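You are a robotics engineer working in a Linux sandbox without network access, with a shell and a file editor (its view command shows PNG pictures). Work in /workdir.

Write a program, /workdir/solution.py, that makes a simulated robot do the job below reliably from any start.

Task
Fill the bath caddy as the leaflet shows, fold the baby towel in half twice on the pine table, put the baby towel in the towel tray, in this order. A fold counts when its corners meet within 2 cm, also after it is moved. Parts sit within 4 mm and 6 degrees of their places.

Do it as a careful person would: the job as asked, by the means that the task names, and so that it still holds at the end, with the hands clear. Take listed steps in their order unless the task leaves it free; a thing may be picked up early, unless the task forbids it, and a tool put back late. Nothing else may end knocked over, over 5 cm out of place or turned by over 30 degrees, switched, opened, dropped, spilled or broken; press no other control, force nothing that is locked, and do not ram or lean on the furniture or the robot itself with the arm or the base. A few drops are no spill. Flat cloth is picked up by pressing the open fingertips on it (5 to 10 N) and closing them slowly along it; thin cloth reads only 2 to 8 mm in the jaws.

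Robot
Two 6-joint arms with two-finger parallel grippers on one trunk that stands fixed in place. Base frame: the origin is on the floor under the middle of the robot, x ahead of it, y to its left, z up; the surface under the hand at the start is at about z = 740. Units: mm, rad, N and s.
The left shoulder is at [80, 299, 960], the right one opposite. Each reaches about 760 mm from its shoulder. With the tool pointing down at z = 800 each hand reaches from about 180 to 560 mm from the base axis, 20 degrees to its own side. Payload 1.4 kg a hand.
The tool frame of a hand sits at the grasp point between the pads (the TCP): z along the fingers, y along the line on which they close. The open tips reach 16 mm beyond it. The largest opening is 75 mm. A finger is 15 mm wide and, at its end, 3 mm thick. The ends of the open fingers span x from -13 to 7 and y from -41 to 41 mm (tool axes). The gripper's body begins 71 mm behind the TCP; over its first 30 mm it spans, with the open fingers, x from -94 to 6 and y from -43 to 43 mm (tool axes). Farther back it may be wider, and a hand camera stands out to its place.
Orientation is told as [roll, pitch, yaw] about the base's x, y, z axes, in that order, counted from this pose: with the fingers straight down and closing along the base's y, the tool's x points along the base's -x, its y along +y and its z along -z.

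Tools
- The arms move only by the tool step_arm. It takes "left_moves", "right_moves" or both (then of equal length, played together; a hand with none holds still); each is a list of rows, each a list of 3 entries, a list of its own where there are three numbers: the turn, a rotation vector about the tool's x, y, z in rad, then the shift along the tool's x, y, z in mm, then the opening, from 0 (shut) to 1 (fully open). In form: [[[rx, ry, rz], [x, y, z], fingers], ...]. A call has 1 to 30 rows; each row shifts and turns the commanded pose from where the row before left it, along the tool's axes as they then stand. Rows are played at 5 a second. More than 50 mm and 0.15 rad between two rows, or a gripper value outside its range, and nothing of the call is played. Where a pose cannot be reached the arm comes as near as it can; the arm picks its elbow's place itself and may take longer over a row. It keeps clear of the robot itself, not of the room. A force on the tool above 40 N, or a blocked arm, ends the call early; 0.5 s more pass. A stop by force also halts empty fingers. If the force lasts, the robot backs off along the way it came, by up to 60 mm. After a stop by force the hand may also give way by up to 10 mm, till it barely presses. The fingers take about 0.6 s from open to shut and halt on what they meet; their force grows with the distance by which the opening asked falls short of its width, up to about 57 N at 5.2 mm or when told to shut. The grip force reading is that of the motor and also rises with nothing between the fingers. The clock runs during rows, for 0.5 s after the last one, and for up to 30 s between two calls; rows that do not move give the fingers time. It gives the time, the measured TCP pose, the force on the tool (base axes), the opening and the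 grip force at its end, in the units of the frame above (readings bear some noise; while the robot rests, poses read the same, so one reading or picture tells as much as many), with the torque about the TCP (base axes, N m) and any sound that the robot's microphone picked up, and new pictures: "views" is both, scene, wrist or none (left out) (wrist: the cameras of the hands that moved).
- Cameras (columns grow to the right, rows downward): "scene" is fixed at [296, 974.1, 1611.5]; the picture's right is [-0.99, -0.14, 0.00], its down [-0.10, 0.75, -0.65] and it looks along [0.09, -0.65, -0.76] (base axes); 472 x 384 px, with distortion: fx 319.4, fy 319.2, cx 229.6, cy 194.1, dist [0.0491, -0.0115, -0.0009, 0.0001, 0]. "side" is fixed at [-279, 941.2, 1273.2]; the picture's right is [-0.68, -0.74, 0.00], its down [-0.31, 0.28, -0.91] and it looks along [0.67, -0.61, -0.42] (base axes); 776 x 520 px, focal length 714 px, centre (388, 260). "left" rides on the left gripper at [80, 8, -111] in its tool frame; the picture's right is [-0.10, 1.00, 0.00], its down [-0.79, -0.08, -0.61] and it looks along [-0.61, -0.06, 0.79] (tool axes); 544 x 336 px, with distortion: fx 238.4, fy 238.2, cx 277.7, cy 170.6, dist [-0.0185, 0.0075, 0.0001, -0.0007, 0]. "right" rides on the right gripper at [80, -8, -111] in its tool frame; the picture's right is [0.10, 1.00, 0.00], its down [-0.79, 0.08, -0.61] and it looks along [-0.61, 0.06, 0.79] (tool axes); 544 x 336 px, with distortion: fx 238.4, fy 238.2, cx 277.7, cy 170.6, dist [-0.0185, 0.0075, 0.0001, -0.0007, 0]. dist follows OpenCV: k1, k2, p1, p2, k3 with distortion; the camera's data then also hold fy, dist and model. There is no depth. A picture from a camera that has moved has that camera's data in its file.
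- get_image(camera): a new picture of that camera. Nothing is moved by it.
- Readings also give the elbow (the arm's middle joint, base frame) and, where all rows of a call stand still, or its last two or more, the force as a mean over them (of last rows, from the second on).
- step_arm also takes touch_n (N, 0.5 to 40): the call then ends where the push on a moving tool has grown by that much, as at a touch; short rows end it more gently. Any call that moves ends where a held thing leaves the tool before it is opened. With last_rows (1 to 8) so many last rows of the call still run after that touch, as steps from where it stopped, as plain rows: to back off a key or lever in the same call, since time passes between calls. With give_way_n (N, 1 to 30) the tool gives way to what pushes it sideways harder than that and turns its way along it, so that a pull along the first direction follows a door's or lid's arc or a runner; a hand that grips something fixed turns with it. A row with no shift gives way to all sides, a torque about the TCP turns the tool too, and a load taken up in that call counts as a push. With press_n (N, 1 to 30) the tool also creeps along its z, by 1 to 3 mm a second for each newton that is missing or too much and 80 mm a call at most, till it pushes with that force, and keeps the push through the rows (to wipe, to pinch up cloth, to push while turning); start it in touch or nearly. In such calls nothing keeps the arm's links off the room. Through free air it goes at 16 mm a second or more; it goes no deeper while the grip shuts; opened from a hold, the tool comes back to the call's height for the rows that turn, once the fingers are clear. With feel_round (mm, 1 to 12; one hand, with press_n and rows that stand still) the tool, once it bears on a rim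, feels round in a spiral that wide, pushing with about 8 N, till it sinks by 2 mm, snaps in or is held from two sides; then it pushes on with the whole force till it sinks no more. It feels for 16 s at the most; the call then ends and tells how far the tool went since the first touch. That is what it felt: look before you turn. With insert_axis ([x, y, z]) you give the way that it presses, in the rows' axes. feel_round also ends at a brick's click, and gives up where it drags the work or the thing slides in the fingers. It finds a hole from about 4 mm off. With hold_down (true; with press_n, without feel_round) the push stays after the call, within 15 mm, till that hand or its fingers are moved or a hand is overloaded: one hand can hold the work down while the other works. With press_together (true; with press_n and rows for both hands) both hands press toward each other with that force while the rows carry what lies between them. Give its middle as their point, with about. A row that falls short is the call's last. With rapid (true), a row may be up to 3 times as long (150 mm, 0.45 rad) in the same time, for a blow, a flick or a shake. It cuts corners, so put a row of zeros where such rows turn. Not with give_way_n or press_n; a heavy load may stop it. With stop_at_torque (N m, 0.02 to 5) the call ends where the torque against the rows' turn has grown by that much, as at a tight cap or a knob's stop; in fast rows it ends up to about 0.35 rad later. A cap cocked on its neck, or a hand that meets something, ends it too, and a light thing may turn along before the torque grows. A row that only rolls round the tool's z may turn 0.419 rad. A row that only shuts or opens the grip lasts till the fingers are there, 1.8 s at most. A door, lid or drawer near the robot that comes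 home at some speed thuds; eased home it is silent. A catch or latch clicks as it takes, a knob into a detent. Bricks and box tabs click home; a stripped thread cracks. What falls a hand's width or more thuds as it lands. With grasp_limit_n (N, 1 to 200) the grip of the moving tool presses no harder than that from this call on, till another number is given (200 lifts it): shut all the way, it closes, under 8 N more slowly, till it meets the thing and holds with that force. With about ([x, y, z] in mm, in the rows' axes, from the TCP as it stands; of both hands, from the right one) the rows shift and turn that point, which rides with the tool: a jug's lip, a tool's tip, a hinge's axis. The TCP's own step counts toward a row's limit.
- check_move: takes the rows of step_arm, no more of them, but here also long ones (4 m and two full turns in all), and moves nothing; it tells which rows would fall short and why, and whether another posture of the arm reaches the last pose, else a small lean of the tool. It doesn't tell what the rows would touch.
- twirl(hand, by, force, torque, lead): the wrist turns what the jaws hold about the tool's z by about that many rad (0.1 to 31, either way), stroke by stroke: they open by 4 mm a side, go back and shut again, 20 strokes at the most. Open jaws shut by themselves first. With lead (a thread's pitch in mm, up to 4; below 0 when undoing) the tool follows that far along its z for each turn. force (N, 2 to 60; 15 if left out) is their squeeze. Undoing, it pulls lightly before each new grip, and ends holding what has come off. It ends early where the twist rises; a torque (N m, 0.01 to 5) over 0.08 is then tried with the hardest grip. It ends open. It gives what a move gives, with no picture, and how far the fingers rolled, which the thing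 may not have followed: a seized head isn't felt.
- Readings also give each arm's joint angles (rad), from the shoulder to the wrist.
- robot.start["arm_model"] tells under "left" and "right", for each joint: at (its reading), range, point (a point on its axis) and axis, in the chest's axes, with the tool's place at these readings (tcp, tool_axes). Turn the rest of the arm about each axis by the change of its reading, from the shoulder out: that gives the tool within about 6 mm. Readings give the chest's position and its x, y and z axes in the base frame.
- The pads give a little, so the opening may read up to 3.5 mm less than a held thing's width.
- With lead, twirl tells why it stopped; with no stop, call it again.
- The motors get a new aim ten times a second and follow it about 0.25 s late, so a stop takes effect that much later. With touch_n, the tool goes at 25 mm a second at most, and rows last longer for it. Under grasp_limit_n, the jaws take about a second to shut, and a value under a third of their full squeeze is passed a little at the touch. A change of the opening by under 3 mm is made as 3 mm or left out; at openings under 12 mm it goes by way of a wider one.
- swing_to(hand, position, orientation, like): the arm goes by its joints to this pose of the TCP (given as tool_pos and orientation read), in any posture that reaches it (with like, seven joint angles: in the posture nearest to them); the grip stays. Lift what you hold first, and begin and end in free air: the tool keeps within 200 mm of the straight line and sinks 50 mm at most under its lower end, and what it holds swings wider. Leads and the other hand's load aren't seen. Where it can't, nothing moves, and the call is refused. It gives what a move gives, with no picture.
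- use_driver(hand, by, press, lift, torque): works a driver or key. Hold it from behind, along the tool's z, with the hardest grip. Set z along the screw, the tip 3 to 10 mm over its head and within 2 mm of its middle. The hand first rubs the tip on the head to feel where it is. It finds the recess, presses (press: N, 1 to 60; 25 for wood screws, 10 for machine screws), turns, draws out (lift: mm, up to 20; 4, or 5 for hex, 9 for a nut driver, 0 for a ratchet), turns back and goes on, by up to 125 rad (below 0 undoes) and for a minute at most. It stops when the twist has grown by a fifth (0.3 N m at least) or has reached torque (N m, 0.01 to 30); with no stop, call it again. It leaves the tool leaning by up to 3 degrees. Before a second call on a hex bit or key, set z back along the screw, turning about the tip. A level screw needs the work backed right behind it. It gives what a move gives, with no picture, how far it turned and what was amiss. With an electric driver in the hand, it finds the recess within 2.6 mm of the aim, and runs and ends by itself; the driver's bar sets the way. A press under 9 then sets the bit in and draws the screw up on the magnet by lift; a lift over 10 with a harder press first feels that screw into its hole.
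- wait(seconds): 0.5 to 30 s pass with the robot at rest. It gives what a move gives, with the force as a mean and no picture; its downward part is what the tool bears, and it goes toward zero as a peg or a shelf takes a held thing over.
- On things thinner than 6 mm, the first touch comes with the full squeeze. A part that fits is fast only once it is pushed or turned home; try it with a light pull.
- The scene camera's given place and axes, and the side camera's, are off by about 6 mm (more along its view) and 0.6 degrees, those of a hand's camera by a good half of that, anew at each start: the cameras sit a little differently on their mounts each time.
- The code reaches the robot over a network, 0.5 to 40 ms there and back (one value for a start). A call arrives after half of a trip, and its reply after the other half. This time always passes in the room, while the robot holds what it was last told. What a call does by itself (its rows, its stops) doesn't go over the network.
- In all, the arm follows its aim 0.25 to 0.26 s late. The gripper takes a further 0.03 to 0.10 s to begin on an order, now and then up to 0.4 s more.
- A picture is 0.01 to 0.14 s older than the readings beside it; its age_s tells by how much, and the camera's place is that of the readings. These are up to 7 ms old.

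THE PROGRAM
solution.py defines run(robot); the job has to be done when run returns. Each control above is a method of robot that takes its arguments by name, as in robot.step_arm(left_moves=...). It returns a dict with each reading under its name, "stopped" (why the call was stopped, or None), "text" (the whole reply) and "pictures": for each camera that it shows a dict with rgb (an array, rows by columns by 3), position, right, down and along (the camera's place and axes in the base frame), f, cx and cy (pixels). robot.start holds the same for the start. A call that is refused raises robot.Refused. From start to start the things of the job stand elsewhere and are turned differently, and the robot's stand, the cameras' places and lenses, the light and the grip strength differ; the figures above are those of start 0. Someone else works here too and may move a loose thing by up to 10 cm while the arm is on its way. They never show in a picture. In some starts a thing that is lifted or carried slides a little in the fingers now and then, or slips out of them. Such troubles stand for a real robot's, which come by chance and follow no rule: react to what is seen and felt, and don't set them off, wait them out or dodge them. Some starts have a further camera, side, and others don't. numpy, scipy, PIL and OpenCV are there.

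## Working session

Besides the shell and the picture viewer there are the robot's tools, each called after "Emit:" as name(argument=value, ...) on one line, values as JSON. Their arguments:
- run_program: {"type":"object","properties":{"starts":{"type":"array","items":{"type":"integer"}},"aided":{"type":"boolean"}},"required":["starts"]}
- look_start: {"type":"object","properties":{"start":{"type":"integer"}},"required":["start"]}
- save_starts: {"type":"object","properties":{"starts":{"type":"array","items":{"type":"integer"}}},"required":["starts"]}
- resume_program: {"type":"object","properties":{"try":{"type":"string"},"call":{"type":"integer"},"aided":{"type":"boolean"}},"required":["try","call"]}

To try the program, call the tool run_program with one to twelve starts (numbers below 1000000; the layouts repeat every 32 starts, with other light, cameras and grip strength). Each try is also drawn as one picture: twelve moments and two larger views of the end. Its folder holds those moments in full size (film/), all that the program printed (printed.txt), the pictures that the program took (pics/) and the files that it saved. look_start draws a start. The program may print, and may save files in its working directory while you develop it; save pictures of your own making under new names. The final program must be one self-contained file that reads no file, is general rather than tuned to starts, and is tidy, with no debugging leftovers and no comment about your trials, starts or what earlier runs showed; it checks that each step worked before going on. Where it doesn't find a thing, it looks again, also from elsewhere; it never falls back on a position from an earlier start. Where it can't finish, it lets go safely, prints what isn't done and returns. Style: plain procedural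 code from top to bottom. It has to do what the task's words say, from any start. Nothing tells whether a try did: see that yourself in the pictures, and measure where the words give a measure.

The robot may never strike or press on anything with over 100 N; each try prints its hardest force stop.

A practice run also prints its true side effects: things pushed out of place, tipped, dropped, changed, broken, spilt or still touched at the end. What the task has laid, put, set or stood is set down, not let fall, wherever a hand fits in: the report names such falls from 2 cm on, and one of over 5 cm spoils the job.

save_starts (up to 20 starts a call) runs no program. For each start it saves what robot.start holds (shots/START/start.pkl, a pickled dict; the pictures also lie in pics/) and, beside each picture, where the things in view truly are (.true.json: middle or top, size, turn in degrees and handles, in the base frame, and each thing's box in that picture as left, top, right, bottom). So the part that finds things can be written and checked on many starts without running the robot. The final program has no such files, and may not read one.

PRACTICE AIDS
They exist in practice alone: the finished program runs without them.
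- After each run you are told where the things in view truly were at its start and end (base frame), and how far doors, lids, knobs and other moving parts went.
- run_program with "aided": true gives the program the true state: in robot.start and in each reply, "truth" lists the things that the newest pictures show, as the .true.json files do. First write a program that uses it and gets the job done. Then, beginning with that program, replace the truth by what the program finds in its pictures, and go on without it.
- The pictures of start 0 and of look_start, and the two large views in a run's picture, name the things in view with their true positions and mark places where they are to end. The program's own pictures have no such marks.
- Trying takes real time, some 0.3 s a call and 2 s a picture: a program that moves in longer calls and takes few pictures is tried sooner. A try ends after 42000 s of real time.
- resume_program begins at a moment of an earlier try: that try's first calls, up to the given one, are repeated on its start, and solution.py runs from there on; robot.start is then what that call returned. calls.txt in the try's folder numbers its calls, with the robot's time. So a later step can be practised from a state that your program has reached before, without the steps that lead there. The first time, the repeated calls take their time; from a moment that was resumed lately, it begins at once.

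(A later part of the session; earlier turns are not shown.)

```bash
cd /workdir && cat src/p7_towel.py
```

```text
# ---------------------------------------------------------- seeing the towel
# An edge's frame lies at its middle, with x into the cloth.

TOWEL_LENGTH, TOWEL_WIDTH = 338.0, 260.0
TOWEL_SHAPES = [(345, 260), (175, 266), (178, 138)]
TRAY_PARTS = [(block(228, 188, (0, 18, 4), (28, 18, 0)), "sky")]
TRAY_SOLID = (0, 0, 114, 94, 18, 0, 28)


def with_tray(world):
    return gather(bodies(world) + [(world.tray, [TRAY_SOLID])])


def patch_box(views, colour, height):
    """The frame and the size of the least rectangle round the largest patch of a colour on a level, or None."""
    centre = np.array([450.0, -50.0])
    charts = [from_above(view, colour_map(view, colour), centre, (800, 1200), TABLE + height, 2.0) for view in views]
    share = sum(chart * seen for chart, seen in charts) / (sum(seen for _, seen in charts) + 0.01)
    rims = cv2.findContours(cv2.morphologyEx(np.uint8(share > 0.4), cv2.MORPH_OPEN, np.ones((3, 3))), cv2.RETR_EXTERNAL, cv2.CHAIN_APPROX_NONE)[0]
    rims = [rim for rim in rims if cv2.contourArea(rim) > 2000]
    if not rims:
        return None
    rim = max(rims, key=cv2.contourArea)
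    R = rot_z(wrap(np.radians(cv2.minAreaRect(rim)[2]), np.pi / 2))
    points = (centre + 2 * rim[:, 0] - np.array(share.shape[::-1]) + 1) @ R[:2, :2]
    return (R @ np.r_[(points.min(0) + points.max(0)) / 2, TABLE], R), np.ptp(points, axis=0) + 2


def edge_of(frame, size, quarter, height):
    """An edge of a rectangle and its half length: the near, right, far or left one for quarter 0 to 3."""
    R = frame[1] @ rot_z(quarter * np.pi / 2)
    return (frame[0] - R[:, 0] * size[quarter % 2] / 2 + height * UP, R), size[1 - quarter % 2] / 2


def cloth_ends(view, spots, outward, search, screens):
    """How far out from each spot the picture shows the cloth to end, and where it shows that plainly."""
    offsets = np.arange(-search - 6, search + 6.01, 0.5)
    points = spots[:, None] + offsets[:, None] * outward
    pixels = project(view, points).reshape(*points.shape[:2], 2)
    seen = in_sight(view, pixels) & ~screened(view.p, points.reshape(-1, 3), screens).reshape(points.shape[:2])
    cloth, unseen = np.cumsum(sample(colour_map(view, "purple"), pixels), 1), np.cumsum(~seen, 1)
    drop = (2 * cloth[:, 12:-12] - cloth[:, :-24] - cloth[:, 24:]) / 12 * (unseen[:, 24:] == unseen[:, :-24])
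    return offsets[12 + drop.argmax(1)], drop.max(1) > 0.6


def see_edge(views, edge, half, screens, search=35):
    """An edge of the towel and its half length, as pictures show it and the two edges beside it; None if they don't."""
    for reach in (search, 12):
        lines = [(np.array([[0, y, 0] for y in np.linspace(15 - half, half - 15, 24)]), np.array([-1, 0, 0]))]
        lines += [(np.array([[x, side * half, 0] for x in range(15, 100, 7)]), np.array([0, side, 0])) for side in (1, -1)]
        rows = []
        for (spots, outward), view in product(lines, views):
            found, plain = cloth_ends(view, placed(spots, edge), edge[1] @ outward, reach, screens)
            rows += [[*outward[:2], abs(outward[1]), np.cross(spot, outward)[2] * 1e-3, gap] for spot, gap in zip(spots[plain], found[plain])]
        rows = np.reshape(rows, (-1, 5))
        if (rows[:, 2] == 0).sum() < 6 or (rows[:, 2] == 1).sum() < 4:
            return None
        step = robust_step(rows[:, :4], -rows[:, 4], reach / 6, np.diag(1 / np.square([40, 40, 5, 100])), np.zeros(4))[0]
        edge, half = compose(edge, (np.r_[step[:2], 0], rot_z(step[3] * 1e-3))), half + step[2]
    return edge, half


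def corner_offset(view, edge, side, screens):
    """How far the corner on one side of a long edge lies from where that edge has it, by one picture alone."""
    lines = [([[0, side * y, 0] for y in range(55, 121, 5)], [-1, 0, 0]), ([[x, side * TOWEL_WIDTH / 2, 0] for x in range(7, 50, 3)], [0, side, 0])]
    ends = [(edge[1] @ outward, *cloth_ends(view, placed(np.array(spots, float), edge), edge[1] @ outward, 14, screens)) for spots, outward in lines]
    return sum((outward * np.median(found[plain]) for outward, found, plain in ends if plain.sum() > 3), np.zeros(3))


def hover_at(arm, world, point):
    """Go to high above a point, with the camera on the table ahead."""
    lean = np.interp(np.linalg.norm(point[:2] - shoulder(arm)[:2]), [260, 390, 450, 510], [-0.08, 0.14, 0.28, 0.48])
    R = rot_z(heading(arm, point)) @ rot_y(-lean) @ tool_axes(-heading(arm, point))
    follow((arm, travel(arm, world, lifted(arm, (np.r_[point[:2], TABLE], R), 250))), rest=2)


def view_table(arm, world, place):
    hover_at(arm, world, np.array(place, float))
    return look(arm)


def see_towel(world):
    """The towel's outline in pictures from both hands, and how often that shows it to be folded (None: crumpled)."""
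    views = []
    for places in ([(250, 270), (250, -160)], [(390, 200), (390, -90)], [(300, 420), (330, -330)]):
        views += [view_table(arm, world, place) for arm, place in zip(world.arms, places)]
        box = patch_box(views, "purple", 8)
        if box and len(views) > 2:
            folds = [k for k, shape in enumerate(TOWEL_SHAPES) if np.abs(box[1] - shape).max() < 28]
            return Record(views=views, frame=box[0], size=box[1], folds=folds[0] if folds else None)
    raise Trouble("the towel was not found")


def towel_edge(world, towel, quarter):
    height = (3, 7, 14)[towel.folds]
    found = see_edge(towel.views, *edge_of(*patch_box(towel.views, "purple", height), quarter, height), with_tray(world))
    if found is None:
        raise Trouble("the towel's edge was not seen")
    return found


def tray_in(view, world):
    """Find the tray in a picture, where it was or where its colour is. Its frame has x along its long sides."""
    guesses = [world.tray] if world.tray else []
    box = patch_box([view], "sky", 28)
    if box and np.abs(np.sort(box[1])[::-1] - np.multiply(TRAY_SOLID[2:4], 2)).max() < 20:
        (p, R), size = box
        guesses.append((p, rot_z(wrap(yaw_of(R) + (size[0] < size[1]) * np.pi / 2, np.pi))))
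    fits = [fit_outline([view], TRAY_PARTS, pose, freedom(pose, [10, 10, 3], [10, 10, 60]), None, (12, 8, 5, 3, 2, 2)) for pose in guesses]
    (p, R), share, count = max(fits, key=lambda fit: fit[1] * fit[2], default=((None, None), 0, 0))
    if share < 0.55 or count < 60:
        return None
    world.tray = levelled((np.r_[p[:2], TABLE], R))
    return world.tray


def see_tray(arm, world):
    for place in [(330, -250), (400, -330), (400, -150), (270, -400), (480, -280)]:
        tray = tray_in(view_table(arm, world, place), world)
        if tray:
            return tray
    raise Trouble("the towel tray was not found")


# --------------------------------------------------------- handling the towel
# An edge is taken between one finger on the cloth and one on the table beside it.
# The hand is placed by a point of its own, most often the pinch between the tips.

PINCH = np.array([1.0, 0.0, 12.0])
TILTS = np.arange(-0.7, 0.71, 0.05)


def cloth_pose(arm, solids, point, inward, scoop, aside, opening=None):
    """The tool's pose for a pinch at a point, with the jaws closing along inward, and how awkward it is. The tips tilt
    to the left by aside, and inward as nearly by scoop as reach and solids allow. With an opening, the inner tip
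    is over the point and the lower one on the table."""
    across = np.cross(UP, inward)
    sense = np.sign(across[0] if abs(across[0]) > 0.7 else -arm.side * across[1])
    upright = rot(aside * inward) @ tool_axes(np.arctan2(sense * across[1], sense * across[0]))
    best = Record(cost=np.inf, pose=None)
    for dislike, ahead in sorted((16 * (ahead - scoop) ** 2, ahead) for ahead in ([scoop] if opening else TILTS)):
        if dislike > best.cost:
            break
        R = rot(-ahead * across) @ upright
        p = point - R @ PINCH
        if opening:
            tips = [R @ [1, side * (opening / 2 + 1.5), 16] for side in (-sense, sense)]
            p = np.r_[(point - tips[0])[:2], TABLE + 1 - min(tips[0][2], tips[1][2])]
        q = motors_for(arm, p, R)
        if slack(q) > 0.06:
            body = arm_spheres(arm, q, hand_spheres(opening) if opening else PALM)
            gap = min(clearance(body, solids), lowest(body[-len(PALM) - 3:]) - TABLE - 15)
            cost = dislike + (max(1.05 - elbow_bend(arm, q), 0) / 0.3) ** 2 + max(2 - gap, 0) ** 2
            best = Record(cost=cost, pose=(p, R)) if cost < best.cost else best
    return best


def beside(world, arm, pose, margin=40):
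    """The solids in the way of one arm while the other holds a pose, if any."""
    spheres = [] if pose is None else arm_spheres(arm, motors_for(arm, *pose), PALM) + [0, 0, 0, margin]
    return gather(bodies(world) + [((np.array([x, y, z]), np.eye(3)), [(0, 0, r, r, r, -r, r)]) for x, y, z, r in spheres])


def glide(arms, paths, step=18.0, **options):
    """Take each arm's pinch straight through the poses of its path, all arms in step."""
    ways, postures = [[tool_pose(arm), *path] for arm, path in zip(arms, paths)], [[] for _ in arms]
    for k in range(1, len(ways[0])):
        count = max(len(line(arm, way[k - 1], way[k], step, PINCH)) for arm, way in zip(arms, ways))
        for arm, way, run in zip(arms, ways, postures):
            run += line(arm, way[k - 1], way[k], step, PINCH, count)
    reply = follow(*zip(arms, postures), **options)
    gaps = [compose(invert(path[-1]), tool_pose(arm)) for arm, path in zip(arms, paths)]
    if any(np.linalg.norm(p) + 150 * np.linalg.norm(rot_vector(R)) > 45 for p, R in gaps):
        for arm in arms:
            regain_command(arm, reply)
        raise Trouble("the arms fell short of their goal")


def set_jaws(arms, opening):
    """Go to an opening at once. A halt because the cloth moves in the jaws does no harm."""
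    for _ in range(2):
        try:
            return play([(arm, [arm.command] * 2, [opening / 75] * 2) for arm in arms], grasp_limit_n=200)
        except Trouble as trouble:
            print("While working the jaws: %s" % trouble)


def hover_over(arms, world, poses, opening):
    """Bring the open hands over poses; two hands come from the sides."""
    for arm, (p, R) in list(zip(arms, poses))[::-1]:
        arm.grip = opening / 75
        wide = lifted(arm, (p + [10, 50 * arm.side, 0], R), 140) if len(arms) > 1 else lifted(arm, (p, R), 70)
        follow((arm, travel(arm, world, wide)), rest=2)
    if len(arms) > 1:
        glide(arms, [[lifted(arm, pose, height) for height in (130, 70)] for arm, pose in zip(arms, poses)], step=25, rest=2)


def press_on(arms, poses, depth, inside=np.zeros(3)):
    """From above, press the fingertips on the cloth. Gives the poses that the hands then strive for.
    Close to the tray they come down further inside, and make room by going outward."""
    stops = [(inside, 45), (inside, 19), (0, 19), (0, 10)] if inside.any() else [(0, 10)]
    glide(arms, [[lifted(arm, (p + aside, R), height) for aside, height in stops] for arm, (p, R) in zip(arms, poses)], step=10, learn=0.6)
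    pressed = [(p - depth * (UP + 0.3 * rot_z(heading(arm, p))[:, 0]), R) for arm, (p, R) in zip(arms, poses)]
    try:
        glide(arms, [[pose] for pose in pressed], step=6, learn=0)
    except Trouble as trouble:
        print("While pressing on the towel: %s" % trouble)
        pressed = [((p + pose[0]) / 2, R) for (p, R), pose in zip(pressed, poses)]
        glide(arms, [[pose] for pose in pressed], step=6, learn=0)
    if any(miss(arm, *pose, PINCH)[2] < -12 for arm, pose in zip(arms, poses)):
        raise Trouble("a finger came down on something")
    return pressed


def shut_from_outside(arm, pose, way, opening):
    """Shut the jaws while the hand goes a way inward, so that the inner finger doesn't drag the top layer."""
    commands = with_leads(arm, line(arm, pose, (pose[0] + way, pose[1]), 1, count=4))[0]
    grips = [width / 75 * (width > 12) for width in np.linspace(opening, 0, 5)[1:]]
    try:
        play([(arm, commands + commands[-1:], grips + [0])], grasp_limit_n=200)
    except Trouble as trouble:
        print("While working the jaws: %s" % trouble)
        set_jaws([arm], 0)


def release(arms, opening):
    """Let the cloth go and rise from it."""
    set_jaws(arms, opening)
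    for height, step in ((30, 10), (50, 25)):
        glide(arms, [[lifted(arm, tool_pose(arm), height)] for arm in arms], step=step, learn=0)


def hand_poses(world, hold, frame, knot):
    """The poses of the holding hands at a knot (x, y, height, scoop) of a frame whose x points into the cloth
    as it lay, and their cost. At height 0 the open fingers stand on the cloth."""
    (x, y, height, scoop), poses, cost = knot, [], 0
    for arm, aside, offset in zip(hold.arms, hold.asides, hold.offsets):
        point = np.r_[(placed(np.array([x, y + arm.side * (hold.taut if height else hold.apart) / 2, 0]), frame) + offset)[:2], TABLE + height]
        way = cloth_pose(arm, beside(world, hold.arms[0], poses[0] if poses else None), point, frame[1][:, 0], scoop, aside,
                         None if height else hold.opening)
        poses, cost = poses + [way.pose], cost + way.cost
    return poses, cost


def reachable_poses(world, hold, frame, knot):
    poses, cost = hand_poses(world, hold, frame, knot)
    if np.isinf(cost + hold.cost):
        raise Trouble("the towel is out of reach")
    return poses


def plan_hold(world, arms, grip, stops):
    """A grip with its arms, its cost, and for each arm the sideways tilt that best suits all stops (frame, knot).
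    That tilt stays the same till the release, or the hand would twist the cloth."""
    hold = Record(**vars(grip), arms=arms, asides=[], offsets=[np.zeros(3)] * len(arms), cost=np.inf)
    for count, arm in enumerate(arms):
        chosen, hold.cost = hold.asides[:count], np.inf
        for dislike, aside in sorted((grip.upright * (aside + arm.side * grip.splay) ** 2, aside) for aside in TILTS):
            if dislike < hold.cost:
                trial = Record(**{**vars(hold), "asides": chosen + [aside]})
                cost = dislike + sum(hand_poses(world, trial, *stop)[1] for stop in stops)
                hold.cost, hold.asides = min((hold.cost, hold.asides), (cost, trial.asides))
        if np.isinf(hold.cost):
            break
    return hold


def stand_back(world, busy):
    for arm in world.arms:
        if all(arm is not other for other in busy):
            hover_at(arm, world, shoulder(arm) + [190, 60 * arm.side, 0])


def take_edge(world, hold, found):
    """Look at an edge of the towel from close by and grip it. Gives its frame."""
    stand_back(world, hold.arms)
    hover_over(hold.arms, world, reachable_poses(world, hold, found[0], hold.start), hold.opening)
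    views = [look(arm) for arm in hold.arms]
    close = see_edge(views, *found, with_tray(world), 20)
    if close is None or np.linalg.norm(close[0][0] - found[0][0]) > 15:
        raise Trouble("the towel is not where it was")
    if hold.apart:
        hold.offsets = [corner_offset(view, close[0], arm.side, with_tray(world)) for arm, view in zip(hold.arms, views)]
    else:
        tray_in(views[0], world)
    poses, inward = reachable_poses(world, hold, close[0], hold.start), close[0][1][:, 0]
    fingers = finger_spheres(hold.opening)
    gap = clearance(np.c_[placed(fingers[:, :3], poses[-1]), fingers[:, 3]], gather([(world.tray, [TRAY_SOLID])]))
    pressed = press_on(hold.arms, poses, hold.depth, np.clip(8 - gap, 0, 24) * inward)
    if hold.advance:
        shut_from_outside(hold.arms[0], pressed[0], hold.advance * inward, hold.opening)
    else:
        set_jaws(hold.arms, 0)
    if any(not hold.least < arm.width < hold.least + 9 for arm in hold.arms):
        raise Trouble("the towel's edge was not caught")
    return close[0]


def carry(world, hold, frame, knots):
    """Take the held edge through knots of a frame. Gives the level way by which it stays behind the last one."""
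    paths = list(zip(*(reachable_poses(world, hold, frame, knot) for knot in knots)))
    glide(hold.arms, paths, learn=0)
    if any(arm.width < 0.6 * hold.least for arm in hold.arms):
        raise Trouble("the towel slipped out of the fingers")
    return np.mean([miss(arm, *path[-1], PINCH) for arm, path in zip(hold.arms, paths)], 0) * [1, 1, 0]


# ---------------------------------------------------------- freeing the towel
# Whatever stands on the towel's hem would be dragged along with it.

PIN = Record(opening=10.0, start=(6, 0, 0, 0), upright=50, splay=0.65, apart=0, taut=0)
CADDY_GRIP = ((116, -20, 32), 14, 36, ACROSS_X, 0)
BLOCK_GRIP = ((0, 31, 19), 12, 44, ACROSS_X, 0)


def lift_off(world, body, grip, spot, way):
    """Pin the towel at a spot with the right hand. Lift a body with the left one, and set it down a little way off."""
    (left, right), frame = world.arms, (spot, rot_z(heading(world.arms[1], spot) - np.pi / 2))
    pin = reachable_poses(world, plan_hold(world, [right], PIN, [(frame, PIN.start)]), frame, PIN.start)[0]
    grasps = grasps_of(Record(solids=body[1], grips=[grip], points=np.zeros((1, 3)), spurned=[]))
    costs = grasp_costs(left, beside(world, right, pin, 0), body[0], grasps, GRIP_GAP, 90)
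    if np.isinf(costs.min()):
        raise Trouble("no way to grip what stands on the hem was found")
    p, R = compose(body[0], grasps[costs.argmin()].tool)
    stand_back(world, [left])
    left.grip = (grip[2] + 2 * GRIP_GAP) / 75
    follow((left, travel(left, world, (p - APPROACH * R[:, 2], R))), rest=2)
    move(left, p, R, -14 * R[:, 2], step=15)
    set_fingers(left, 0, grasp_limit_n=200)
    hover_over([right], world, [(pin[0] - 70 * unit(way), pin[1])], PIN.opening)
    press_on([right], [pin], 3, -20 * unit(way))
    push_with(right, -22 * UP)
    for height in range(55, 116, 12):
        if tool_pose(left)[0][2] < p[2] + 0.62 * (height - 12):
            follow((left, line(left, tool_pose(left), lifted(left, (p + way, R), height), 6)), learn=0, rest=6)
    follow((left, line(left, tool_pose(left), (p + way, R), 6)), learn=0, rest=3)
    set_fingers(left, grip[2] + 2 * GRIP_GAP, rows=2)
    push_with(right, 22 * UP)
    back_out(right, 110)
    back_out(left)
    stand_back(world, [left])


def free_hem(world, towel, body, grip):
    """If a body stands on the flat towel's left hem, set it beside it. Gives the way that it was moved, or None."""
    edge, half = towel_edge(world, towel, 3)
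    ys = np.arange(10 - half, half - 10, 3)
    gaps = np.array([room_for(edge, gather([body]), [0], y) for y in ys])
    if gaps.min() > 3:
        return None
    way = -20 * edge[1][:, 0]
    lift_off(world, body, grip, placed(np.array([24 - gaps.min(), ys[gaps.argmin()], 0]), edge), way)
    return way, np.eye(3)


def free_from_caddy(world):
    """Take the caddy off the hem while it is still empty."""
    survey(world.arms[0], world)
    see_tray(world.arms[1], world)
    for attempt in range(2):
        towel = see_towel(world)
        moved = towel.folds == 0 and free_hem(world, towel, (world.caddy, CADDY_SOLIDS), CADDY_GRIP)
        if not moved:
            return
        move_caddy(world, compose(moved, world.caddy))
        survey(world.arms[0], world)


def free_from_block(world, towel):
    """Take the brush's block off the hem. Tells whether that was needed."""
    moved = world.lifts < 2 and free_hem(world, towel, world.stands["hairbrush"], BLOCK_GRIP)
    if moved:
        world.lifts += 1
        for name in {"hairbrush", "thermometer"} & set(world.stands):
            world.stands[name] = compose(moved, world.stands[name][0]), world.stands[name][1]
    return bool(moved)


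# ---------------------------------------------------------- folding the towel
# The first fold leaves the top layer a little to the left, because the second
# fold takes more cloth from its outer layer than from its inner one.

SINGLE = Record(opening=36.0, start=(24, 0, 0, 0.1), depth=9.0, advance=0, least=1.2, upright=12, splay=0.15, apart=237.0, taut=253.0)
DOUBLE = Record(opening=44.0, start=(33, 0, 0, 0.25), depth=9.0, advance=17, least=3.0, upright=50, splay=0, apart=0, taut=0)
FOURFOLD = Record(opening=56.0, start=(38, 0, 0, 0.3), depth=9.0, advance=20, least=6.0, upright=20, splay=0, apart=0, taut=0)
STAGGER = 10.0
HEM = 27.0
SHORTFALL = 7.0
SQUARED = -51.0
CLEAR_OF_TRUNK = 230.0


def slide_out(world, towel, distance):
    """Press the open fingertips on the flat towel's far end and draw it away from the robot."""
    frame = compose(towel.frame, (np.array([towel.size[0] / 2 - 75, 18, 0]), rot_z(np.pi / 2)))
    ends = [(frame, (0, 0, 0, 0)), ((frame[0] + [distance, 0, 0], frame[1]), (0, 0, 0, 0))]
    flat = Record(**{**vars(SINGLE), "apart": 0.0, "splay": 0.0})
    hold = min((plan_hold(world, [arm], flat, ends) for arm in world.arms), key=lambda hold: hold.cost)
    start, end = (reachable_poses(world, hold, *stop) for stop in ends)
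    stand_back(world, hold.arms)
    hover_over(hold.arms, world, start, hold.opening)
    press_on(hold.arms, start, 6)
    glide(hold.arms, [[(end[0][0] - 6 * UP, end[0][1])]], step=8, learn=0)
    release(hold.arms, hold.opening)


def room_for(frame, solids, xs, y):
    """The least gap between the solids and a line on the table, along a frame's x."""
    return clearance(np.c_[placed(np.array([[x, y, 5] for x in xs], float), frame), np.zeros(len(xs))], solids)


def free_place(world, nearest):
    """A frame for the first fold's line, close to the nearest one possible, with room for the cloth and for a finger at its right."""
    solids = with_tray(world)
    rims = [(range(-20, 180, 10), 130 + STAGGER, 14), (range(-20, 180, 10), -130, 10), (range(65, 110, 10), -130, 36)]

    def crowding(shift):
        frame = compose(nearest, (np.r_[shift, 0], np.eye(3)))
        lacks = [max(wanted - room_for(frame, solids, xs, y), 0) for xs, y, wanted in rims]
        return np.square(lacks) @ [1, 1, 0.4] + np.square(shift) @ [0.02, 0.01]
    return compose(nearest, (np.r_[min(product(range(0, 71, 10), range(-60, 61, 3)), key=crowding), 0], np.eye(3)))


def turned_back(frame):
    return frame[0], frame[1] @ rot_z(np.pi)


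def fold_away(world, towel):
    """The first fold: both hands take the near edge, draw the towel flat and lay that edge on the far one."""
    if free_from_block(world, towel):
        return None
    found = towel_edge(world, towel, 0)
    p, R = found[0]
    slant = SINGLE.apart / 2 * abs(R[1, 0])
    if p[0] - slant < CLEAR_OF_TRUNK:
        return slide_out(world, towel, CLEAR_OF_TRUNK + 25 - p[0] + slant)
    fold = free_place(world, (np.r_[(p + (np.clip(p[0] - 15, 270, 310) + slant - p[0]) * R[:, 0])[:2], TABLE], R))
    far = compose(fold, (np.array([TOWEL_LENGTH / 2, 0, 3]), np.eye(3)))
    draw = [(max(CLEAR_OF_TRUNK + slant - fold[0][0], -65), 0, 25, 0), (-65, 0, 166, 0)]
    lay = [(x, STAGGER, height, 0) for x, height in ((-169, 158), (-72, 88), (-HEM - 3, 43))]
    hold = plan_hold(world, world.arms, SINGLE, [(found[0], SINGLE.start), (fold, draw[0]), (fold, draw[1]), (far, lay[-1])])
    edge = take_edge(world, hold, found)
    held = np.mean([placed(placed(PINCH, tool_pose(arm)), invert(edge))[0] for arm in hold.arms])
    carry(world, hold, edge, [(held, 0, 20, 0.05)])
    carry(world, hold, fold, draw)
    seen = see_edge([look(arm) for arm in hold.arms], turned_back(far), TOWEL_WIDTH / 2, with_tray(world), 45)
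    far = turned_back(seen[0]) if seen else far
    behind = carry(world, hold, far, lay[:2])
    hold.offsets = [behind + corner_offset(look(arm), turned_back(far), -arm.side, with_tray(world)) for arm in hold.arms]
    carry(world, hold, far, lay[2:])
    release(hold.arms, 52)


def fold_aside(world, towel):
    """The second fold: one hand takes the middle of the right edge and lays it on the left one.
    The hand has to stay upright for that, so the right one may first draw the towel its way."""
    edge, half = found = towel_edge(world, towel, 1)
    solids, ways = with_tray(world), []
    room = room_for((edge[0], edge[1] @ rot_z(np.pi / 2)), solids, range(-30, 31, 10), 0)
    grip = Record(**{**vars(DOUBLE), "start": (33, 0, 0, np.interp(room, [25, 36], [0.05, 0.25]))})
    for arm, draw in [(world.arms[0], 0)] + [(world.arms[1], draw) for draw in range(0, 151, 30)]:
        left = compose(edge, (np.array([TOWEL_WIDTH + STAGGER - draw, 0, 0]), np.eye(3)))
        if draw and room_for((left[0], left[1] @ rot_z(np.pi / 2)), solids, range(-90, 91, 10), TOWEL_WIDTH / 2 + 6) < 38:
            break
        hold = plan_hold(world, [arm], grip, [(edge, grip.start), (left, (-HEM - 5, 0, 52, -0.15))])
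        ways.append((hold.cost + (draw / 150) ** 2, hold, draw, left))
    _, hold, draw, left = min(ways, key=lambda way: way[0])
    carry(world, hold, take_edge(world, hold, found), [(10, 0, 12, 0.25), (96 - draw - min(draw, 40), 0, 105, 0), (125 - draw, 0, 118, 0)])
    longer = 0
    for search, x, height in ((45, -60, 90), (14, -HEM, 52)):
        seen = see_edge([look(hold.arms[0])], turned_back(left), half, solids, search)
        left, longer = (turned_back(seen[0]), np.clip(seen[1] - half, -6, 6)) if seen else (left, longer)
        scoop = reachable_poses(world, hold, left, (-HEM, 0, 52, -0.15))[0][1][:, 2] @ left[1][:, 0]
        hold.offsets = [carry(world, hold, left, [(x - 5 + 20 * scoop, -longer - SHORTFALL, height, -0.15)])]
    release(hold.arms, 52)


def put_in_tray(world, towel):
    """Take the folded towel by its back and draw it over the rim into the tray."""
    arm, across = world.arms[1], (np.zeros(3), rot_z(np.pi / 2))
    tray, found = compose(see_tray(arm, world), across), towel_edge(world, towel, 1)
    way = [(150, 0, 70, 0.3), (100, 0, 80, 0.3), (40, 0, 76, 0.3), (-25, 0, 52, 0.3), (-62, 0, 24, 0.2)]
    hold = plan_hold(world, [arm], FOURFOLD, [(found[0], FOURFOLD.start), (tray, way[0]), (tray, way[-1])])
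    carry(world, hold, take_edge(world, hold, found), [(-15, 0, 22, 0.3)])
    carry(world, hold, tray, way[:2])
    seen = tray_in(look(arm), world)
    carry(world, hold, compose(seen, across) if seen else tray, way[2:])
    release([arm], arm.width + 22)


def see_in_tray(arm, world):
    """From above, how far to the left of the tray's middle the towel's back lies; None if the towel isn't in there."""
    arm.grip = 0.0
    view = view_table(arm, world, (world.tray[0] - 65 * rot_z(heading(arm, world.tray[0]))[:, 0])[:2])
    tray, box = tray_in(view, world), patch_box([view], "purple", 22)
    if tray is None or box is None or np.abs(placed(box[0][0], invert(tray))[:2] / [40, 45]).max() > 1:
        return None
    y = placed(box[0][0], invert(tray))[1] - 66
    found, plain = cloth_ends(view, placed(np.array([[x, y, 18] for x in range(-10, 61, 5)]), tray), -tray[1][:, 1], 25, None)
    return y - (np.median(found[plain]) if plain.any() else 0)


def stroke_top(arm, world, back, height):
    """The top layer falls behind on its way over the rim. Stroke it forward, with the layers under it against the tray's wall."""
    frame = compose(world.tray, (np.zeros(3), rot_z(np.pi / 2)))
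    knots = [(x, -25, height, 0) for x in (back + 9, SQUARED + 28)]
    hold = plan_hold(world, [arm], FOURFOLD, [(frame, knot) for knot in knots])
    first, last = (reachable_poses(world, hold, frame, knot)[0] for knot in knots)
    hover_over([arm], world, [first], 0)
    glide([arm], [[lifted(arm, first, 16)]], step=10, learn=0.6)
    glide([arm], [[first]], step=4, learn=0)
    glide([arm], [[last]], step=5, learn=0)
    release([arm], 0)


def square_up(arm, world):
    """Tell whether the towel lies in the tray, and bring its layers together there."""
    for height in (24, 21, 18):
        back = see_in_tray(arm, world)
        if back is None or back > SQUARED:
            return back is not None
        stroke_top(arm, world, back, height)
    return see_in_tray(arm, world) is not None


def let_towel_go(world):
    """After a mishap, lower whatever is still held of the towel, let go and get clear."""
    low = [arm for arm in world.arms if tool_pose(arm)[0][2] < OVER_ALL + 60]
    holding = [arm for arm in low if holds(arm)]
    try:
        if holding:
            glide(holding, [[(np.r_[p[:2], min(p[2], TABLE + 55)], R)] for p, R in map(tool_pose, holding)], learn=0)
    except Trouble as trouble:
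        print("While lowering the towel: %s" % trouble)
    try:
        if low:
            release(low, 44)
    except Trouble as trouble:
        print("While getting clear: %s" % trouble)


def fold_and_put_away(world):
    """Look how far the towel has got and do the next step, till it lies folded in the tray."""
    see_tray(world.arms[1], world)
    for attempt in range(12):
        towel = see_towel(world)
        away = np.linalg.norm(towel.frame[0] - world.tray[0]) > 50
        if away and towel.folds is None:
            raise Trouble("the towel lies crumpled")
        try:
            if away:
                world.folds = towel.folds
                (fold_away, fold_aside, put_in_tray)[towel.folds](world, towel)
            if world.folds == 2 and square_up(world.arms[1], world):
                return
        except Trouble as trouble:
            print("While handling the towel: %s" % trouble)
            let_towel_go(world)
    raise Trouble("the towel could not be brought any further")
```

```bash
cd /workdir && cat src/p6_caddy.py
```

```text
# --------------------------------------------------------- filling the caddy

OVER_ALL = TABLE + 145
SURVEY = [((260, 330, 990), 0, -0.1), ((270, 620, 990), 0.5, 0.1), ((430, 600, 1000), 0.4, 0.4), ((430, 330, 1000), 0, 0.15)]
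FURTHER = [((400, 120, 990), -0.2, 0.2), ((230, 170, 1000), -0.3, -0.05), ((330, 480, 990), 1.3, 0.1), ((370, 740, 990), 0.9, 0.65),
           ((540, 450, 990), 0.2, 0.45), ((450, 380, 960), -1.0, 0.1)]


def carried_spheres(arm, thing=None, held=None):
    spheres = hand_spheres(max(arm.grip * 75, arm.width))
    if thing:
        points = placed(thing.points[::len(thing.points) // 70 + 1], held)
        spheres = np.vstack([spheres, np.c_[points, np.ones(len(points))]])
    return spheres


def travel(arm, world, pose, thing=None, held=None):
    """Go over to above a tool pose. Gives the postures that lead down to it."""
    goal = motors_for(arm, *pose)
    if slack(goal) < 0:
        raise Trouble("a pose is out of reach")
    up, over, down = route(arm, obstacles(world, [thing]), carried_spheres(arm, thing, held), goal, TABLE + 60 if thing else OVER_ALL)
    follow((arm, up + over), rest=2, learn=0.15)
    return down


def levelled(pose):
    return pose[0], rot_z(yaw_of(pose[1]))


def note_pose(world, thing, pose):
    thing.pose = pose
    world.stood.append(pose[0])
    if thing.stand and is_upright(pose) and not in_caddy(world, pose[0]):
        world.stands[thing.name] = (levelled(pose), [thing.stand])


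def refit(views, world, thing):
    """Fit a resting thing anew: as it was, where its colours are, and turned. Gives the share of its
    outline that the pictures bear out; inf if too little of it is in sight."""
    p, R = thing.pose
    if is_upright(thing.pose):
        p, R = levelled((np.r_[p[:2], TABLE + (FLOOR if in_caddy(world, p) else thing.foot)], R))
    screens = obstacles(world, [thing])
    fit = fit_resting(views, thing, (p, R), 10, screens, 2)
    spots = np.r_[fit.pose[0][:2], p[2]] + grid(np.zeros(3), 27, 27, 3) @ rot_z(yaw_of(fit.pose[1])).T
    scores, guesses = probe_scores(views, colour_probes(thing), spots, fit.pose[1]), []
    if scores.max() > scores[len(scores) // 2] + 0.04:
        guesses.append((spots[scores.argmax()], R))
    if thing.alike < YAWS and not thing.socket and fit.share < 0.8 and fit.count >= 25:
        guesses += [(spots[scores.argmax()], rot_z(k * np.pi / 4) @ R) for k in range(1, 8 // thing.alike)]
    other = max((fit_resting(views, thing, guess, 10, screens, 2) for guess in guesses), key=lambda other: other.support, default=fit)
    fit = other if other.share > fit.share + 0.05 and other.support > fit.support + 3 else fit
    if fit.count >= 25 and fit.share > 0.45 and np.linalg.norm(fit.pose[0] - p) < 42:
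        note_pose(world, thing, fit.pose)
    return fit.share if fit.count >= 45 or fit.share > 0.45 else np.inf


def see_caddy(view, world, caddy, spread, screens):
    """The caddy's pose as this picture shows it, from a guess; the world's caddy follows it."""
    for doubt in (spread, 8):
        fit, share, count, _ = fit_caddy(view, caddy, [doubt, doubt, doubt / 2 + 1, 8, 8, 4 * doubt], (2 * doubt + 3, 6, 4, 2, 2), screens)
        if share > 0.55 and count > 30:
            move_caddy(world, fit)
            return fit
    if share < 0.35 and in_sight(view, project(view, placed(CADDY_EDGES[0], caddy))).sum() > 170:
        raise Trouble("the caddy is not where it was")
    return caddy


def move_caddy(world, pose):
    level = np.r_[pose[0][:2], TABLE], rot_z(yaw_of(pose[1]))
    for thing in world.things:
        if thing.placed:
            thing.pose = compose(level, compose(invert(world.caddy), thing.pose))
    world.caddy = level


def contents(world, held=(), moved=(np.zeros(3), np.eye(3))):
    """The solids of the things, with those in the caddy moved by a pose."""
    found = [*held] + [(compose(moved, thing.pose) if thing.placed else thing.pose, thing.solids) for thing in world.things if thing.pose is not None]
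    return gather(found) if found else None


def locate_caddy(views, world):
    """Find the caddy anew if it has been moved."""
    def best_fit(poses):
        screens = [contents(world, [], compose(pose, invert(world.caddy))) for pose in poses]
        return max((fit_caddy(view, pose, [8, 8, 4, 8, 8, 50], (16, 10, 6, 4, 2, 2), screen) for view in views for pose, screen in zip(poses, screens)),
                   key=lambda fit: fit[1] * fit[2])

    fit = best_fit([world.caddy])
    if fit[1] < 0.55 or fit[2] < 70:
        top = [[x, y, 40] for x in range(-128, 129, 16) for y in (13, 67)] + [[x, y, 40] for x in (103, 129) for y in range(-66, 10, 12)]
        wood = [[x, y, 0] for x in range(-128, 129, 16) for y in (-85, 85)] + [[x, y, 0] for x in (-147, 147) for y in range(-64, 65, 16)]
        probes, spots = [(np.array(top, float), "white"), (np.array(wood, float), "pine")], grid(world.caddy[0], 132, 132, 6)
        scores = [(probe_scores(views, probes, spots, turn), turn) for turn in (world.caddy[1] @ rot_z(yaw) for yaw in np.radians(np.arange(-45, 46, 3)))]
        fit = best_fit([(spots[score.argmax()], turn) for score, turn in sorted(scores, key=lambda item: -item[0].max())[:5]])
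    if fit[1] > 0.55 and fit[2] > 70:
        move_caddy(world, fit[0])


def locate(views, world, tipped):
    """Find in the pictures whichever things are not where they were known to be."""
    locate_caddy(views, world)
    for thing in world.things:
        if thing.pose is not None and not thing.placed and refit(views, world, thing) < 0.3:
            thing.pose = None
    for thing in sorted((thing for thing in world.things if thing.pose is None), key=lambda thing: (thing.foot, -thing.solids[0][6])):
        beside = [p + 55 * rot_z(turn)[:, 0] for (p, _), _ in world.stands.values() for turn in np.arange(8) * np.pi / 4]
        fits = [search_thing(views, thing, np.eye(3), bodies(world), beside if thing.stand else [])]
        fits += [search_thing(views, thing, tip, bodies(world), []) for tip in thing.fallen if tipped]
        if any(fits):
            note_pose(world, thing, max(filter(None, fits), key=lambda fit: fit.support).pose)


def survey(arm, world):
    """Look over the table, and from further places while a thing is missing."""
    views, world.doubted = [], False
    for places in (SURVEY, FURTHER):
        for point, yaw, lean in places:
            follow((arm, travel(arm, world, lifted(arm, (point, tool_axes(yaw, lean)), 0))), rest=2, learn=0.15)
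            views.append(look(arm))
        if world.leaflet is None:
            world.leaflet = find_leaflet(views)[0]
        locate(views, world, places is FURTHER)
        if all(thing.pose is not None for thing in world.things):
            return


def as_planned(arm, world, thing, planned):
    """Look, and tell whether the thing and its neighbours are where the plan took them to be."""
    view = look(arm)
    for other in world.things:
        near = other.pose is not None and not other.placed and other.alarms < 2 and np.linalg.norm(other.pose[0] - planned[0]) < 220
        if (near or other is thing) and refit([view], world, other) < (0.25 if other is thing else 0.1):
            other.pose, other.alarms, world.doubted = None, other.alarms + 1, True
            return False
    return np.linalg.norm(thing.pose[0] - planned[0]) < 28


def back_out(arm, distance=APPROACH):
    p, R = tool_pose(arm)
    follow((arm, line(arm, (p, R), (p - distance * R[:, 2], R), 18)), learn=0.15)


def holds(arm):
    return arm.grip == 0 and arm.width > 0.4


def pick_up(arm, world, thing, grasp):
    """Grip a thing. Gives its pose in the tool's frame, or None if things were not as planned."""
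    planned, opening = thing.pose, min(grasp.width + 2 * grip_gap(world, thing), 75)
    arm.grip = opening / 75
    p, R = compose(planned, grasp.tool)
    down = travel(arm, world, (p - APPROACH * R[:, 2], R))
    if len(down) > 1 and not as_planned(arm, world, thing, planned):
        return None
    follow((arm, down), rest=2)
    for back in (30, 0):
        if not as_planned(arm, world, thing, planned):
            back_out(arm, APPROACH - 30 if back == 0 else 1)
            return None
        p, R = compose(thing.pose, grasp.tool)
        move(arm, p - back * R[:, 2], R, -14 * R[:, 2], within=3.0 if back else 1.8, step=15)
    set_fingers(arm, 0, grasp_limit_n=thing.squeeze)
    if not holds(arm) or not -7 < arm.width - grasp.width < 5:
        set_fingers(arm, max(opening, min(arm.width + 6, 75)))
        back_out(arm)
        return None
    return see_gripped(look(arm), world, thing, grasp)


def jaws_frame(view, grasp):
    """The point between the jaws at which a thing is held, with y along the closing line and z upward."""
    return placed(placed(grasp.point, invert(grasp.tool)), view.tool), axes_about(view.tool[1][:, 1], UP)


def hand_freedom(view, pose, grasp, shifts, turns):
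    """How a held thing's pose may be wrong: across the jaws, between them and away from the camera,
    and turned about the gripped point sideways, about the closing line and about the upright."""
    point, axes = jaws_frame(view, grasp)
    return np.hstack([freedom(pose, shifts, [], (point, axes_about(axes[:, 1], pose[0] - view.p))), freedom(pose, [], turns, (point, axes))])


def see_gripped(view, world, thing, grasp):
    """The pose in the tool's frame of a thing that the jaws have just shut on."""
    closing = view.tool[1][:, 1]
    pose = thing.pose[0] - closing * ((placed(grasp.point, thing.pose) - view.tool[0]) @ closing), thing.pose[1]
    ways = hand_freedom(view, pose, grasp, [1.5, 0.8, 0.5], thing.sway)
    fit, share, _ = fit_outline([view], thing.parts, pose, ways, obstacles(world, [thing]), (8, 5, 3, 2, 2), sheen=0.5)
    return compose(invert(view.tool), fit if share > 0.4 else pose)


def axes_about(y, z):
    """Axes with this y, and their z as near as can be to the given one."""
    x = unit(np.cross(y, z))
    return np.column_stack([x, y, np.cross(x, y)])


def see_in_hand(view, world, thing, grasp, gripped):
    """The held thing's pose in the tool's frame, from a picture, and whether it has slid since it was gripped.
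    Its distance from the camera shows least well, and is changed only by a slide."""
    (p, R), screens, slides = compose(view.tool, gripped), obstacles(world, [thing]), []
    ways = hand_freedom(view, (p, R), grasp, [1.0, 0.8, 1.0], np.multiply(thing.sway, (1, 1.5, 0.4)))
    firm, share, _ = fit_outline([view], thing.parts, (p, R), ways, screens, (5, 3, 2, 2), sheen=0.5)
    for drop in range(-10, 31 if share < 0.78 else -10, 10):
        ways = freedom((p - drop * UP, R), [1.0, 0.8, 6], np.maximum(thing.sway, (0, 70, 0)), jaws_frame(view, grasp))
        fit = fit_outline([view], thing.parts, (p - drop * UP, R), ways, screens, (12, 8, 5, 3, 2, 2), sheen=0.5)
        slides.append((fit[1] * min(fit[2] / 30, 1) - 0.002 * abs(drop), fit[0]))
    worth, slid = max(slides, key=lambda slide: slide[0], default=(0, None))
    if worth > max(share + 0.11, 0.45):
        return compose(invert(view.tool), slid), True
    return compose(invert(view.tool), firm) if share > 0.35 else gripped, False


def likeliest_error(ray, misses, rim):
    """The error of a held thing's measured foot that is most worth allowing for, when the foot met the rim
    at these measured offsets from its place. It is largest along the camera's ray."""
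    draws = np.random.default_rng(0).standard_t(4, (1200, 4))
    errors = 0.8 * draws[:, :3] + 2.5 * draws[:, 3:] * ray
    weights = np.ones(len(errors))
    for offset in misses:
        weights *= 1 - 0.85 * ramp(-np.linalg.norm((offset + errors)[:, :2], axis=1), -1.6, 1.8)
    if misses:
        weights *= 0.02 + np.exp(-((np.clip(np.median(misses, 0)[2] - rim + 0.7, -6, 6) + errors[:, 2]) / 3) ** 2)
    near = np.exp(-((errors[:, None, :2] - errors[:, :2]) ** 2).sum(2) / 3) * weights
    best = near.sum(1).argmax()
    return np.r_[errors[best, :2], np.average(errors[:, 2], weights=near[best])] if misses else np.zeros(3)


def let_go(arm, world, thing, grasp):
    """Open as far as the neighbours allow, and back out."""
    solids = obstacles(world, [thing])
    gap = next((gap for gap in (8, 6, 4, 3) if clearance(arm_spheres(arm, arm.q, hand_spheres(grasp.width + 2 * gap)), solids) > 2), RELEASE_GAP)
    set_fingers(arm, min(grasp.width + 2 * gap, 75), rows=2)
    back_out(arm)


def put_down(arm, world, thing, plan, hold):
    """Carry the held thing to the plan's goal and set it down there. Where it meets a rim it is lifted,
    and tried where the touches so far leave the most hope. What has no hole to guide it is measured before it is let go."""
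    inside, caddy, error, misses = compose(invert(world.caddy), plan.goal), world.caddy, np.zeros(3), []
    tight = thing.socket and (plan.final or thing.stand is not None and is_upright(plan.goal))
    rim = thing.rim if plan.final else thing.stand[6] if tight else 0
    hover = max(rim, 34) + 5 if tight else 50 + FLOOR - placed(thing.points, inside)[:, 2].min() if plan.final else 10

    def tool_at(height):
        p, R = compose(caddy, inside) if plan.final else plan.goal
        return compose((p + height * UP - error, R), invert(hold.seen))

    def measure(spread):
        nonlocal caddy
        view = look(arm)
        if not holds(arm):
            raise Trouble("it slipped out of the fingers")
        hold.seen, slid = see_in_hand(view, world, thing, plan.grasp, hold.gripped)
        if slid:
            hold.gripped = hold.seen
            misses.clear()
        if plan.final:
            caddy = see_caddy(view, world, caddy, spread, contents(world, [(compose(view.tool, hold.seen), thing.solids)]))
        return unit(compose(view.tool, hold.seen)[0] - view.p)

    measure(3)
    down = travel(arm, world, tool_at(56), thing, hold.seen)
    if len(down) > 1:
        measure(5)
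    follow((arm, down), rest=2)
    ray = measure(4)
    for attempt in range(14 if tight else 6):
        error = likeliest_error(ray, misses, rim)
        for again in range(3):
            move(arm, *tool_at(hover), 12 * UP, within=1.0 if tight else 1.6, step=15, about=hold.seen[0])
            if tight and attempt == again == 0:
                measure(2)
            if np.linalg.norm(miss(arm, *tool_at(hover), hold.seen[0])[:2]) < (1.1 if tight else 2):
                break
        offset = hover * UP + sink(arm, *tool_at(hover), hold.seen[0], hover + (1 if thing.socket else 3))
        if tight and 8 <= offset[2] < rim - 5:
            offset += sink(arm, *tool_pose(arm), hold.seen[0], offset[2] - 2)
        landed = there = offset[2] < 8 or tight and sum(way[2] < rim - 9 for way in [offset, *misses]) > 1 and offset[2] < rim - 9
        if landed and plan.final and not tight:
            error, misses[:] = np.zeros(3), []
            measure(2)
            there = np.linalg.norm(miss(arm, *tool_at(0), hold.seen[0])[:2]) < 2.2 + 0.25 * attempt
        if there:
            thing.pose = compose(tool_pose(arm), hold.seen)
            return let_go(arm, world, thing, plan.grasp)
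        follow((arm, line(arm, tool_pose(arm), tool_at(hover + 6), 9, hold.seen[0])), learn=0)
        if not landed:
            misses.append(offset - error)
            ray = measure(2)
    raise Trouble("it did not go into its place")


def look_at_caddy(arm, world, postures):
    """Pictures from some postures (None: from here), with their poses set right by what they show of the caddy."""
    views, fits = [], []
    for q in postures:
        if q is not None:
            follow((arm, travel(arm, world, forward(arm, q + arm.offsets))), rest=2)
        views.append(look(arm))
        fits.append(see_caddy(views[-1], world, world.caddy, 4, contents(world)))
    for view, fit in zip(views, fits):
        view.p, view.R = compose(compose(world.caddy, invert(fit)), (view.p, view.R))
    return views


def sits_right(views, world, thing):
    """Measure a thing at its place in the caddy, and tell whether it sits right; None if too little of it is in sight."""
    place = place_of(world.caddy, thing)
    start = place[0], rot_z(yaw_of(thing.pose[1]))
    middle = (thing.points.max(0) + thing.points.min(0)) / 2 * UP
    tilt = 60 if thing.socket and len(views) > 1 else 25
    ways = freedom(start, [3, 3, 1.2] if thing.socket else [5, 5, 1.2], [tilt, tilt, 100], (place[0] + 20 * UP, np.eye(3)))
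    pose, share, count = fit_outline(views, thing.parts, start, ways, obstacles(world, [thing]))
    if count < 25:
        return None
    thing.pose = pose if share > 0.33 else None
    off = np.linalg.norm((placed(middle, pose) - place[0])[:2])
    turn = abs(wrap(yaw_of(pose[1]) - yaw_of(place[1]), 2 * np.pi / thing.alike)) if thing.alike < YAWS else 0
    wobbles = thing.name == "thermometer" and len(views) > 1 and pose[1][2, 2] < np.cos(0.07)
    return share > 0.33 and (off < 2.9 or thing.socket) and turn < 0.08 and not wobbles


def overlooks(arm, world, thing):
    """Postures, one from each side, in which the hand's camera has the steepest and freest view of a thing's place."""
    place, solids, best = place_of(world.caddy, thing), obstacles(world, [thing]), {}
    points = placed(thing.points[::len(thing.points) // 40 + 1], place)
    for yaw, lean, aside in product(np.arange(-1.8, 1.9, 0.4), np.arange(0, 1, 0.1), (-0.6, -0.3, 0, 0.3, 0.6)):
        R = rot_z(heading(arm, place[0])) @ rot_y(-lean) @ tool_axes(yaw)
        ray = R @ unit(np.array([-0.25, aside, 0.95]))
        eye = points.mean(0) - 290 * ray
        p = eye - R @ arm.mount[0]
        q = motors_for(arm, p, R)
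        if slack(q) > 0.05 and elbow_bend(arm, q) > 0.8 and p[2] > OVER_ALL + 20:
            best[yaw > 0] = min(best.get(yaw > 0, (9, q)), (ray[2] + screened(eye, points, solids).mean(), q), key=lambda item: item[0])
    return [q for _, q in best.values()]


def is_in_place(arm, world, thing):
    """Check a thing that has just been put in; where the first look leaves a doubt, also from above."""
    put = thing.pose
    verdict = sits_right(look_at_caddy(arm, world, [None]), world, thing)
    if not verdict and not thing.socket:
        thing.pose = put
        verdict = sits_right(look_at_caddy(arm, world, overlooks(arm, world, thing)), world, thing)
    return verdict in (True, None)


def lift(arm, height):
    p, R = tool_pose(arm)
    follow((arm, line(arm, (p, R), (p + height * UP, R), 12)))


def turn_in_place(arm, world, thing, plan, held):
    """Give the held thing the plan's direction, a little lifted, and set it down where it stood."""
    rise, start = 18 if thing.socket else 5, tool_pose(arm)
    p, R = compose((placed(held[0], start), plan.goal[1]), invert(held))
    stops = [start, (start[0] + rise * UP, start[1]), (p + rise * UP, R), (p, R)]
    follow((arm, [q for a, b in zip(stops, stops[1:]) for q in line(arm, a, b, 15, held[0])]), learn=0)
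    thing.pose = compose(tool_pose(arm), held)
    let_go(arm, world, thing, plan.grasp)


def transfer(arm, world, thing, plan):
    """Carry out one plan; a thing that can't be set down there is put back. Tells whether it could be gripped."""
    near = np.linalg.norm((plan.goal[0] - thing.pose[0])[:2]) < (5 if thing.socket else 15) and is_upright(thing.pose)
    held = pick_up(arm, world, thing, plan.grasp)
    if held is None:
        return False
    if near and (not plan.final or thing.name == "hairbrush"):
        turn_in_place(arm, world, thing, plan, held)
        return True
    hold, back = Record(gripped=held, seen=held), Record(grasp=plan.grasp, goal=levelled(compose(tool_pose(arm), held)), final=False)
    was_upright, thing.pose, thing.placed = is_upright(thing.pose), None, False
    try:
        lift(arm, 45)
        put_down(arm, world, thing, plan, hold)
    except Trouble:
        if holds(arm) and was_upright:
            put_down(arm, world, thing, back, hold)
        raise
    return True


def recover(arm, world):
    """Lower whatever is still held till it rests, let go and get clear."""
    p, R = tool_pose(arm)
    try:
        if holds(arm):
            sink(arm, p, R, np.zeros(3), min(p[2] - TABLE - 15, 90))
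    except Trouble as trouble:
        print("While letting go: %s" % trouble)
    try:
        set_fingers(arm, min(arm.width + 6, 75), rows=2)
        back_out(arm, 40)
    except Trouble as trouble:
        print("While getting clear: %s" % trouble)
    world.doubted = True


def fill_in(arm, world, thing):
    """Bring one thing to its place in the caddy."""
    for attempt in range(8):
        if thing.pose is None or world.doubted:
            survey(arm, world)
        if thing.pose is None:
            raise Trouble("the " + thing.name + " was not found")
        moved, plan = next_move(arm, world, thing)
        try:
            if transfer(arm, world, moved, plan) and plan.final:
                thing.placed = is_in_place(arm, world, thing)
        except Trouble as trouble:
            print("While moving the %s: %s" % (moved.name, trouble))
            moved.spurned.append(plan.grasp.key)
            recover(arm, world)
        if thing.placed:
            return
    raise Trouble("the " + thing.name + " is not in its place")


def fill_caddy(arm, world):
    """Put all things into the caddy, look it over, and set right what doesn't sit right."""
    for attempt in range(4):
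        for thing in world.things:
            if not thing.placed:
                fill_in(arm, world, thing)
        views = look_at_caddy(arm, world, calibration_postures(arm, world.caddy, 4))
        for thing in world.things:
            thing.placed = sits_right(views, world, thing) in (True, None)
        if all(thing.placed for thing in world.things):
            return
    raise Trouble("not all things sit right in the caddy")
```

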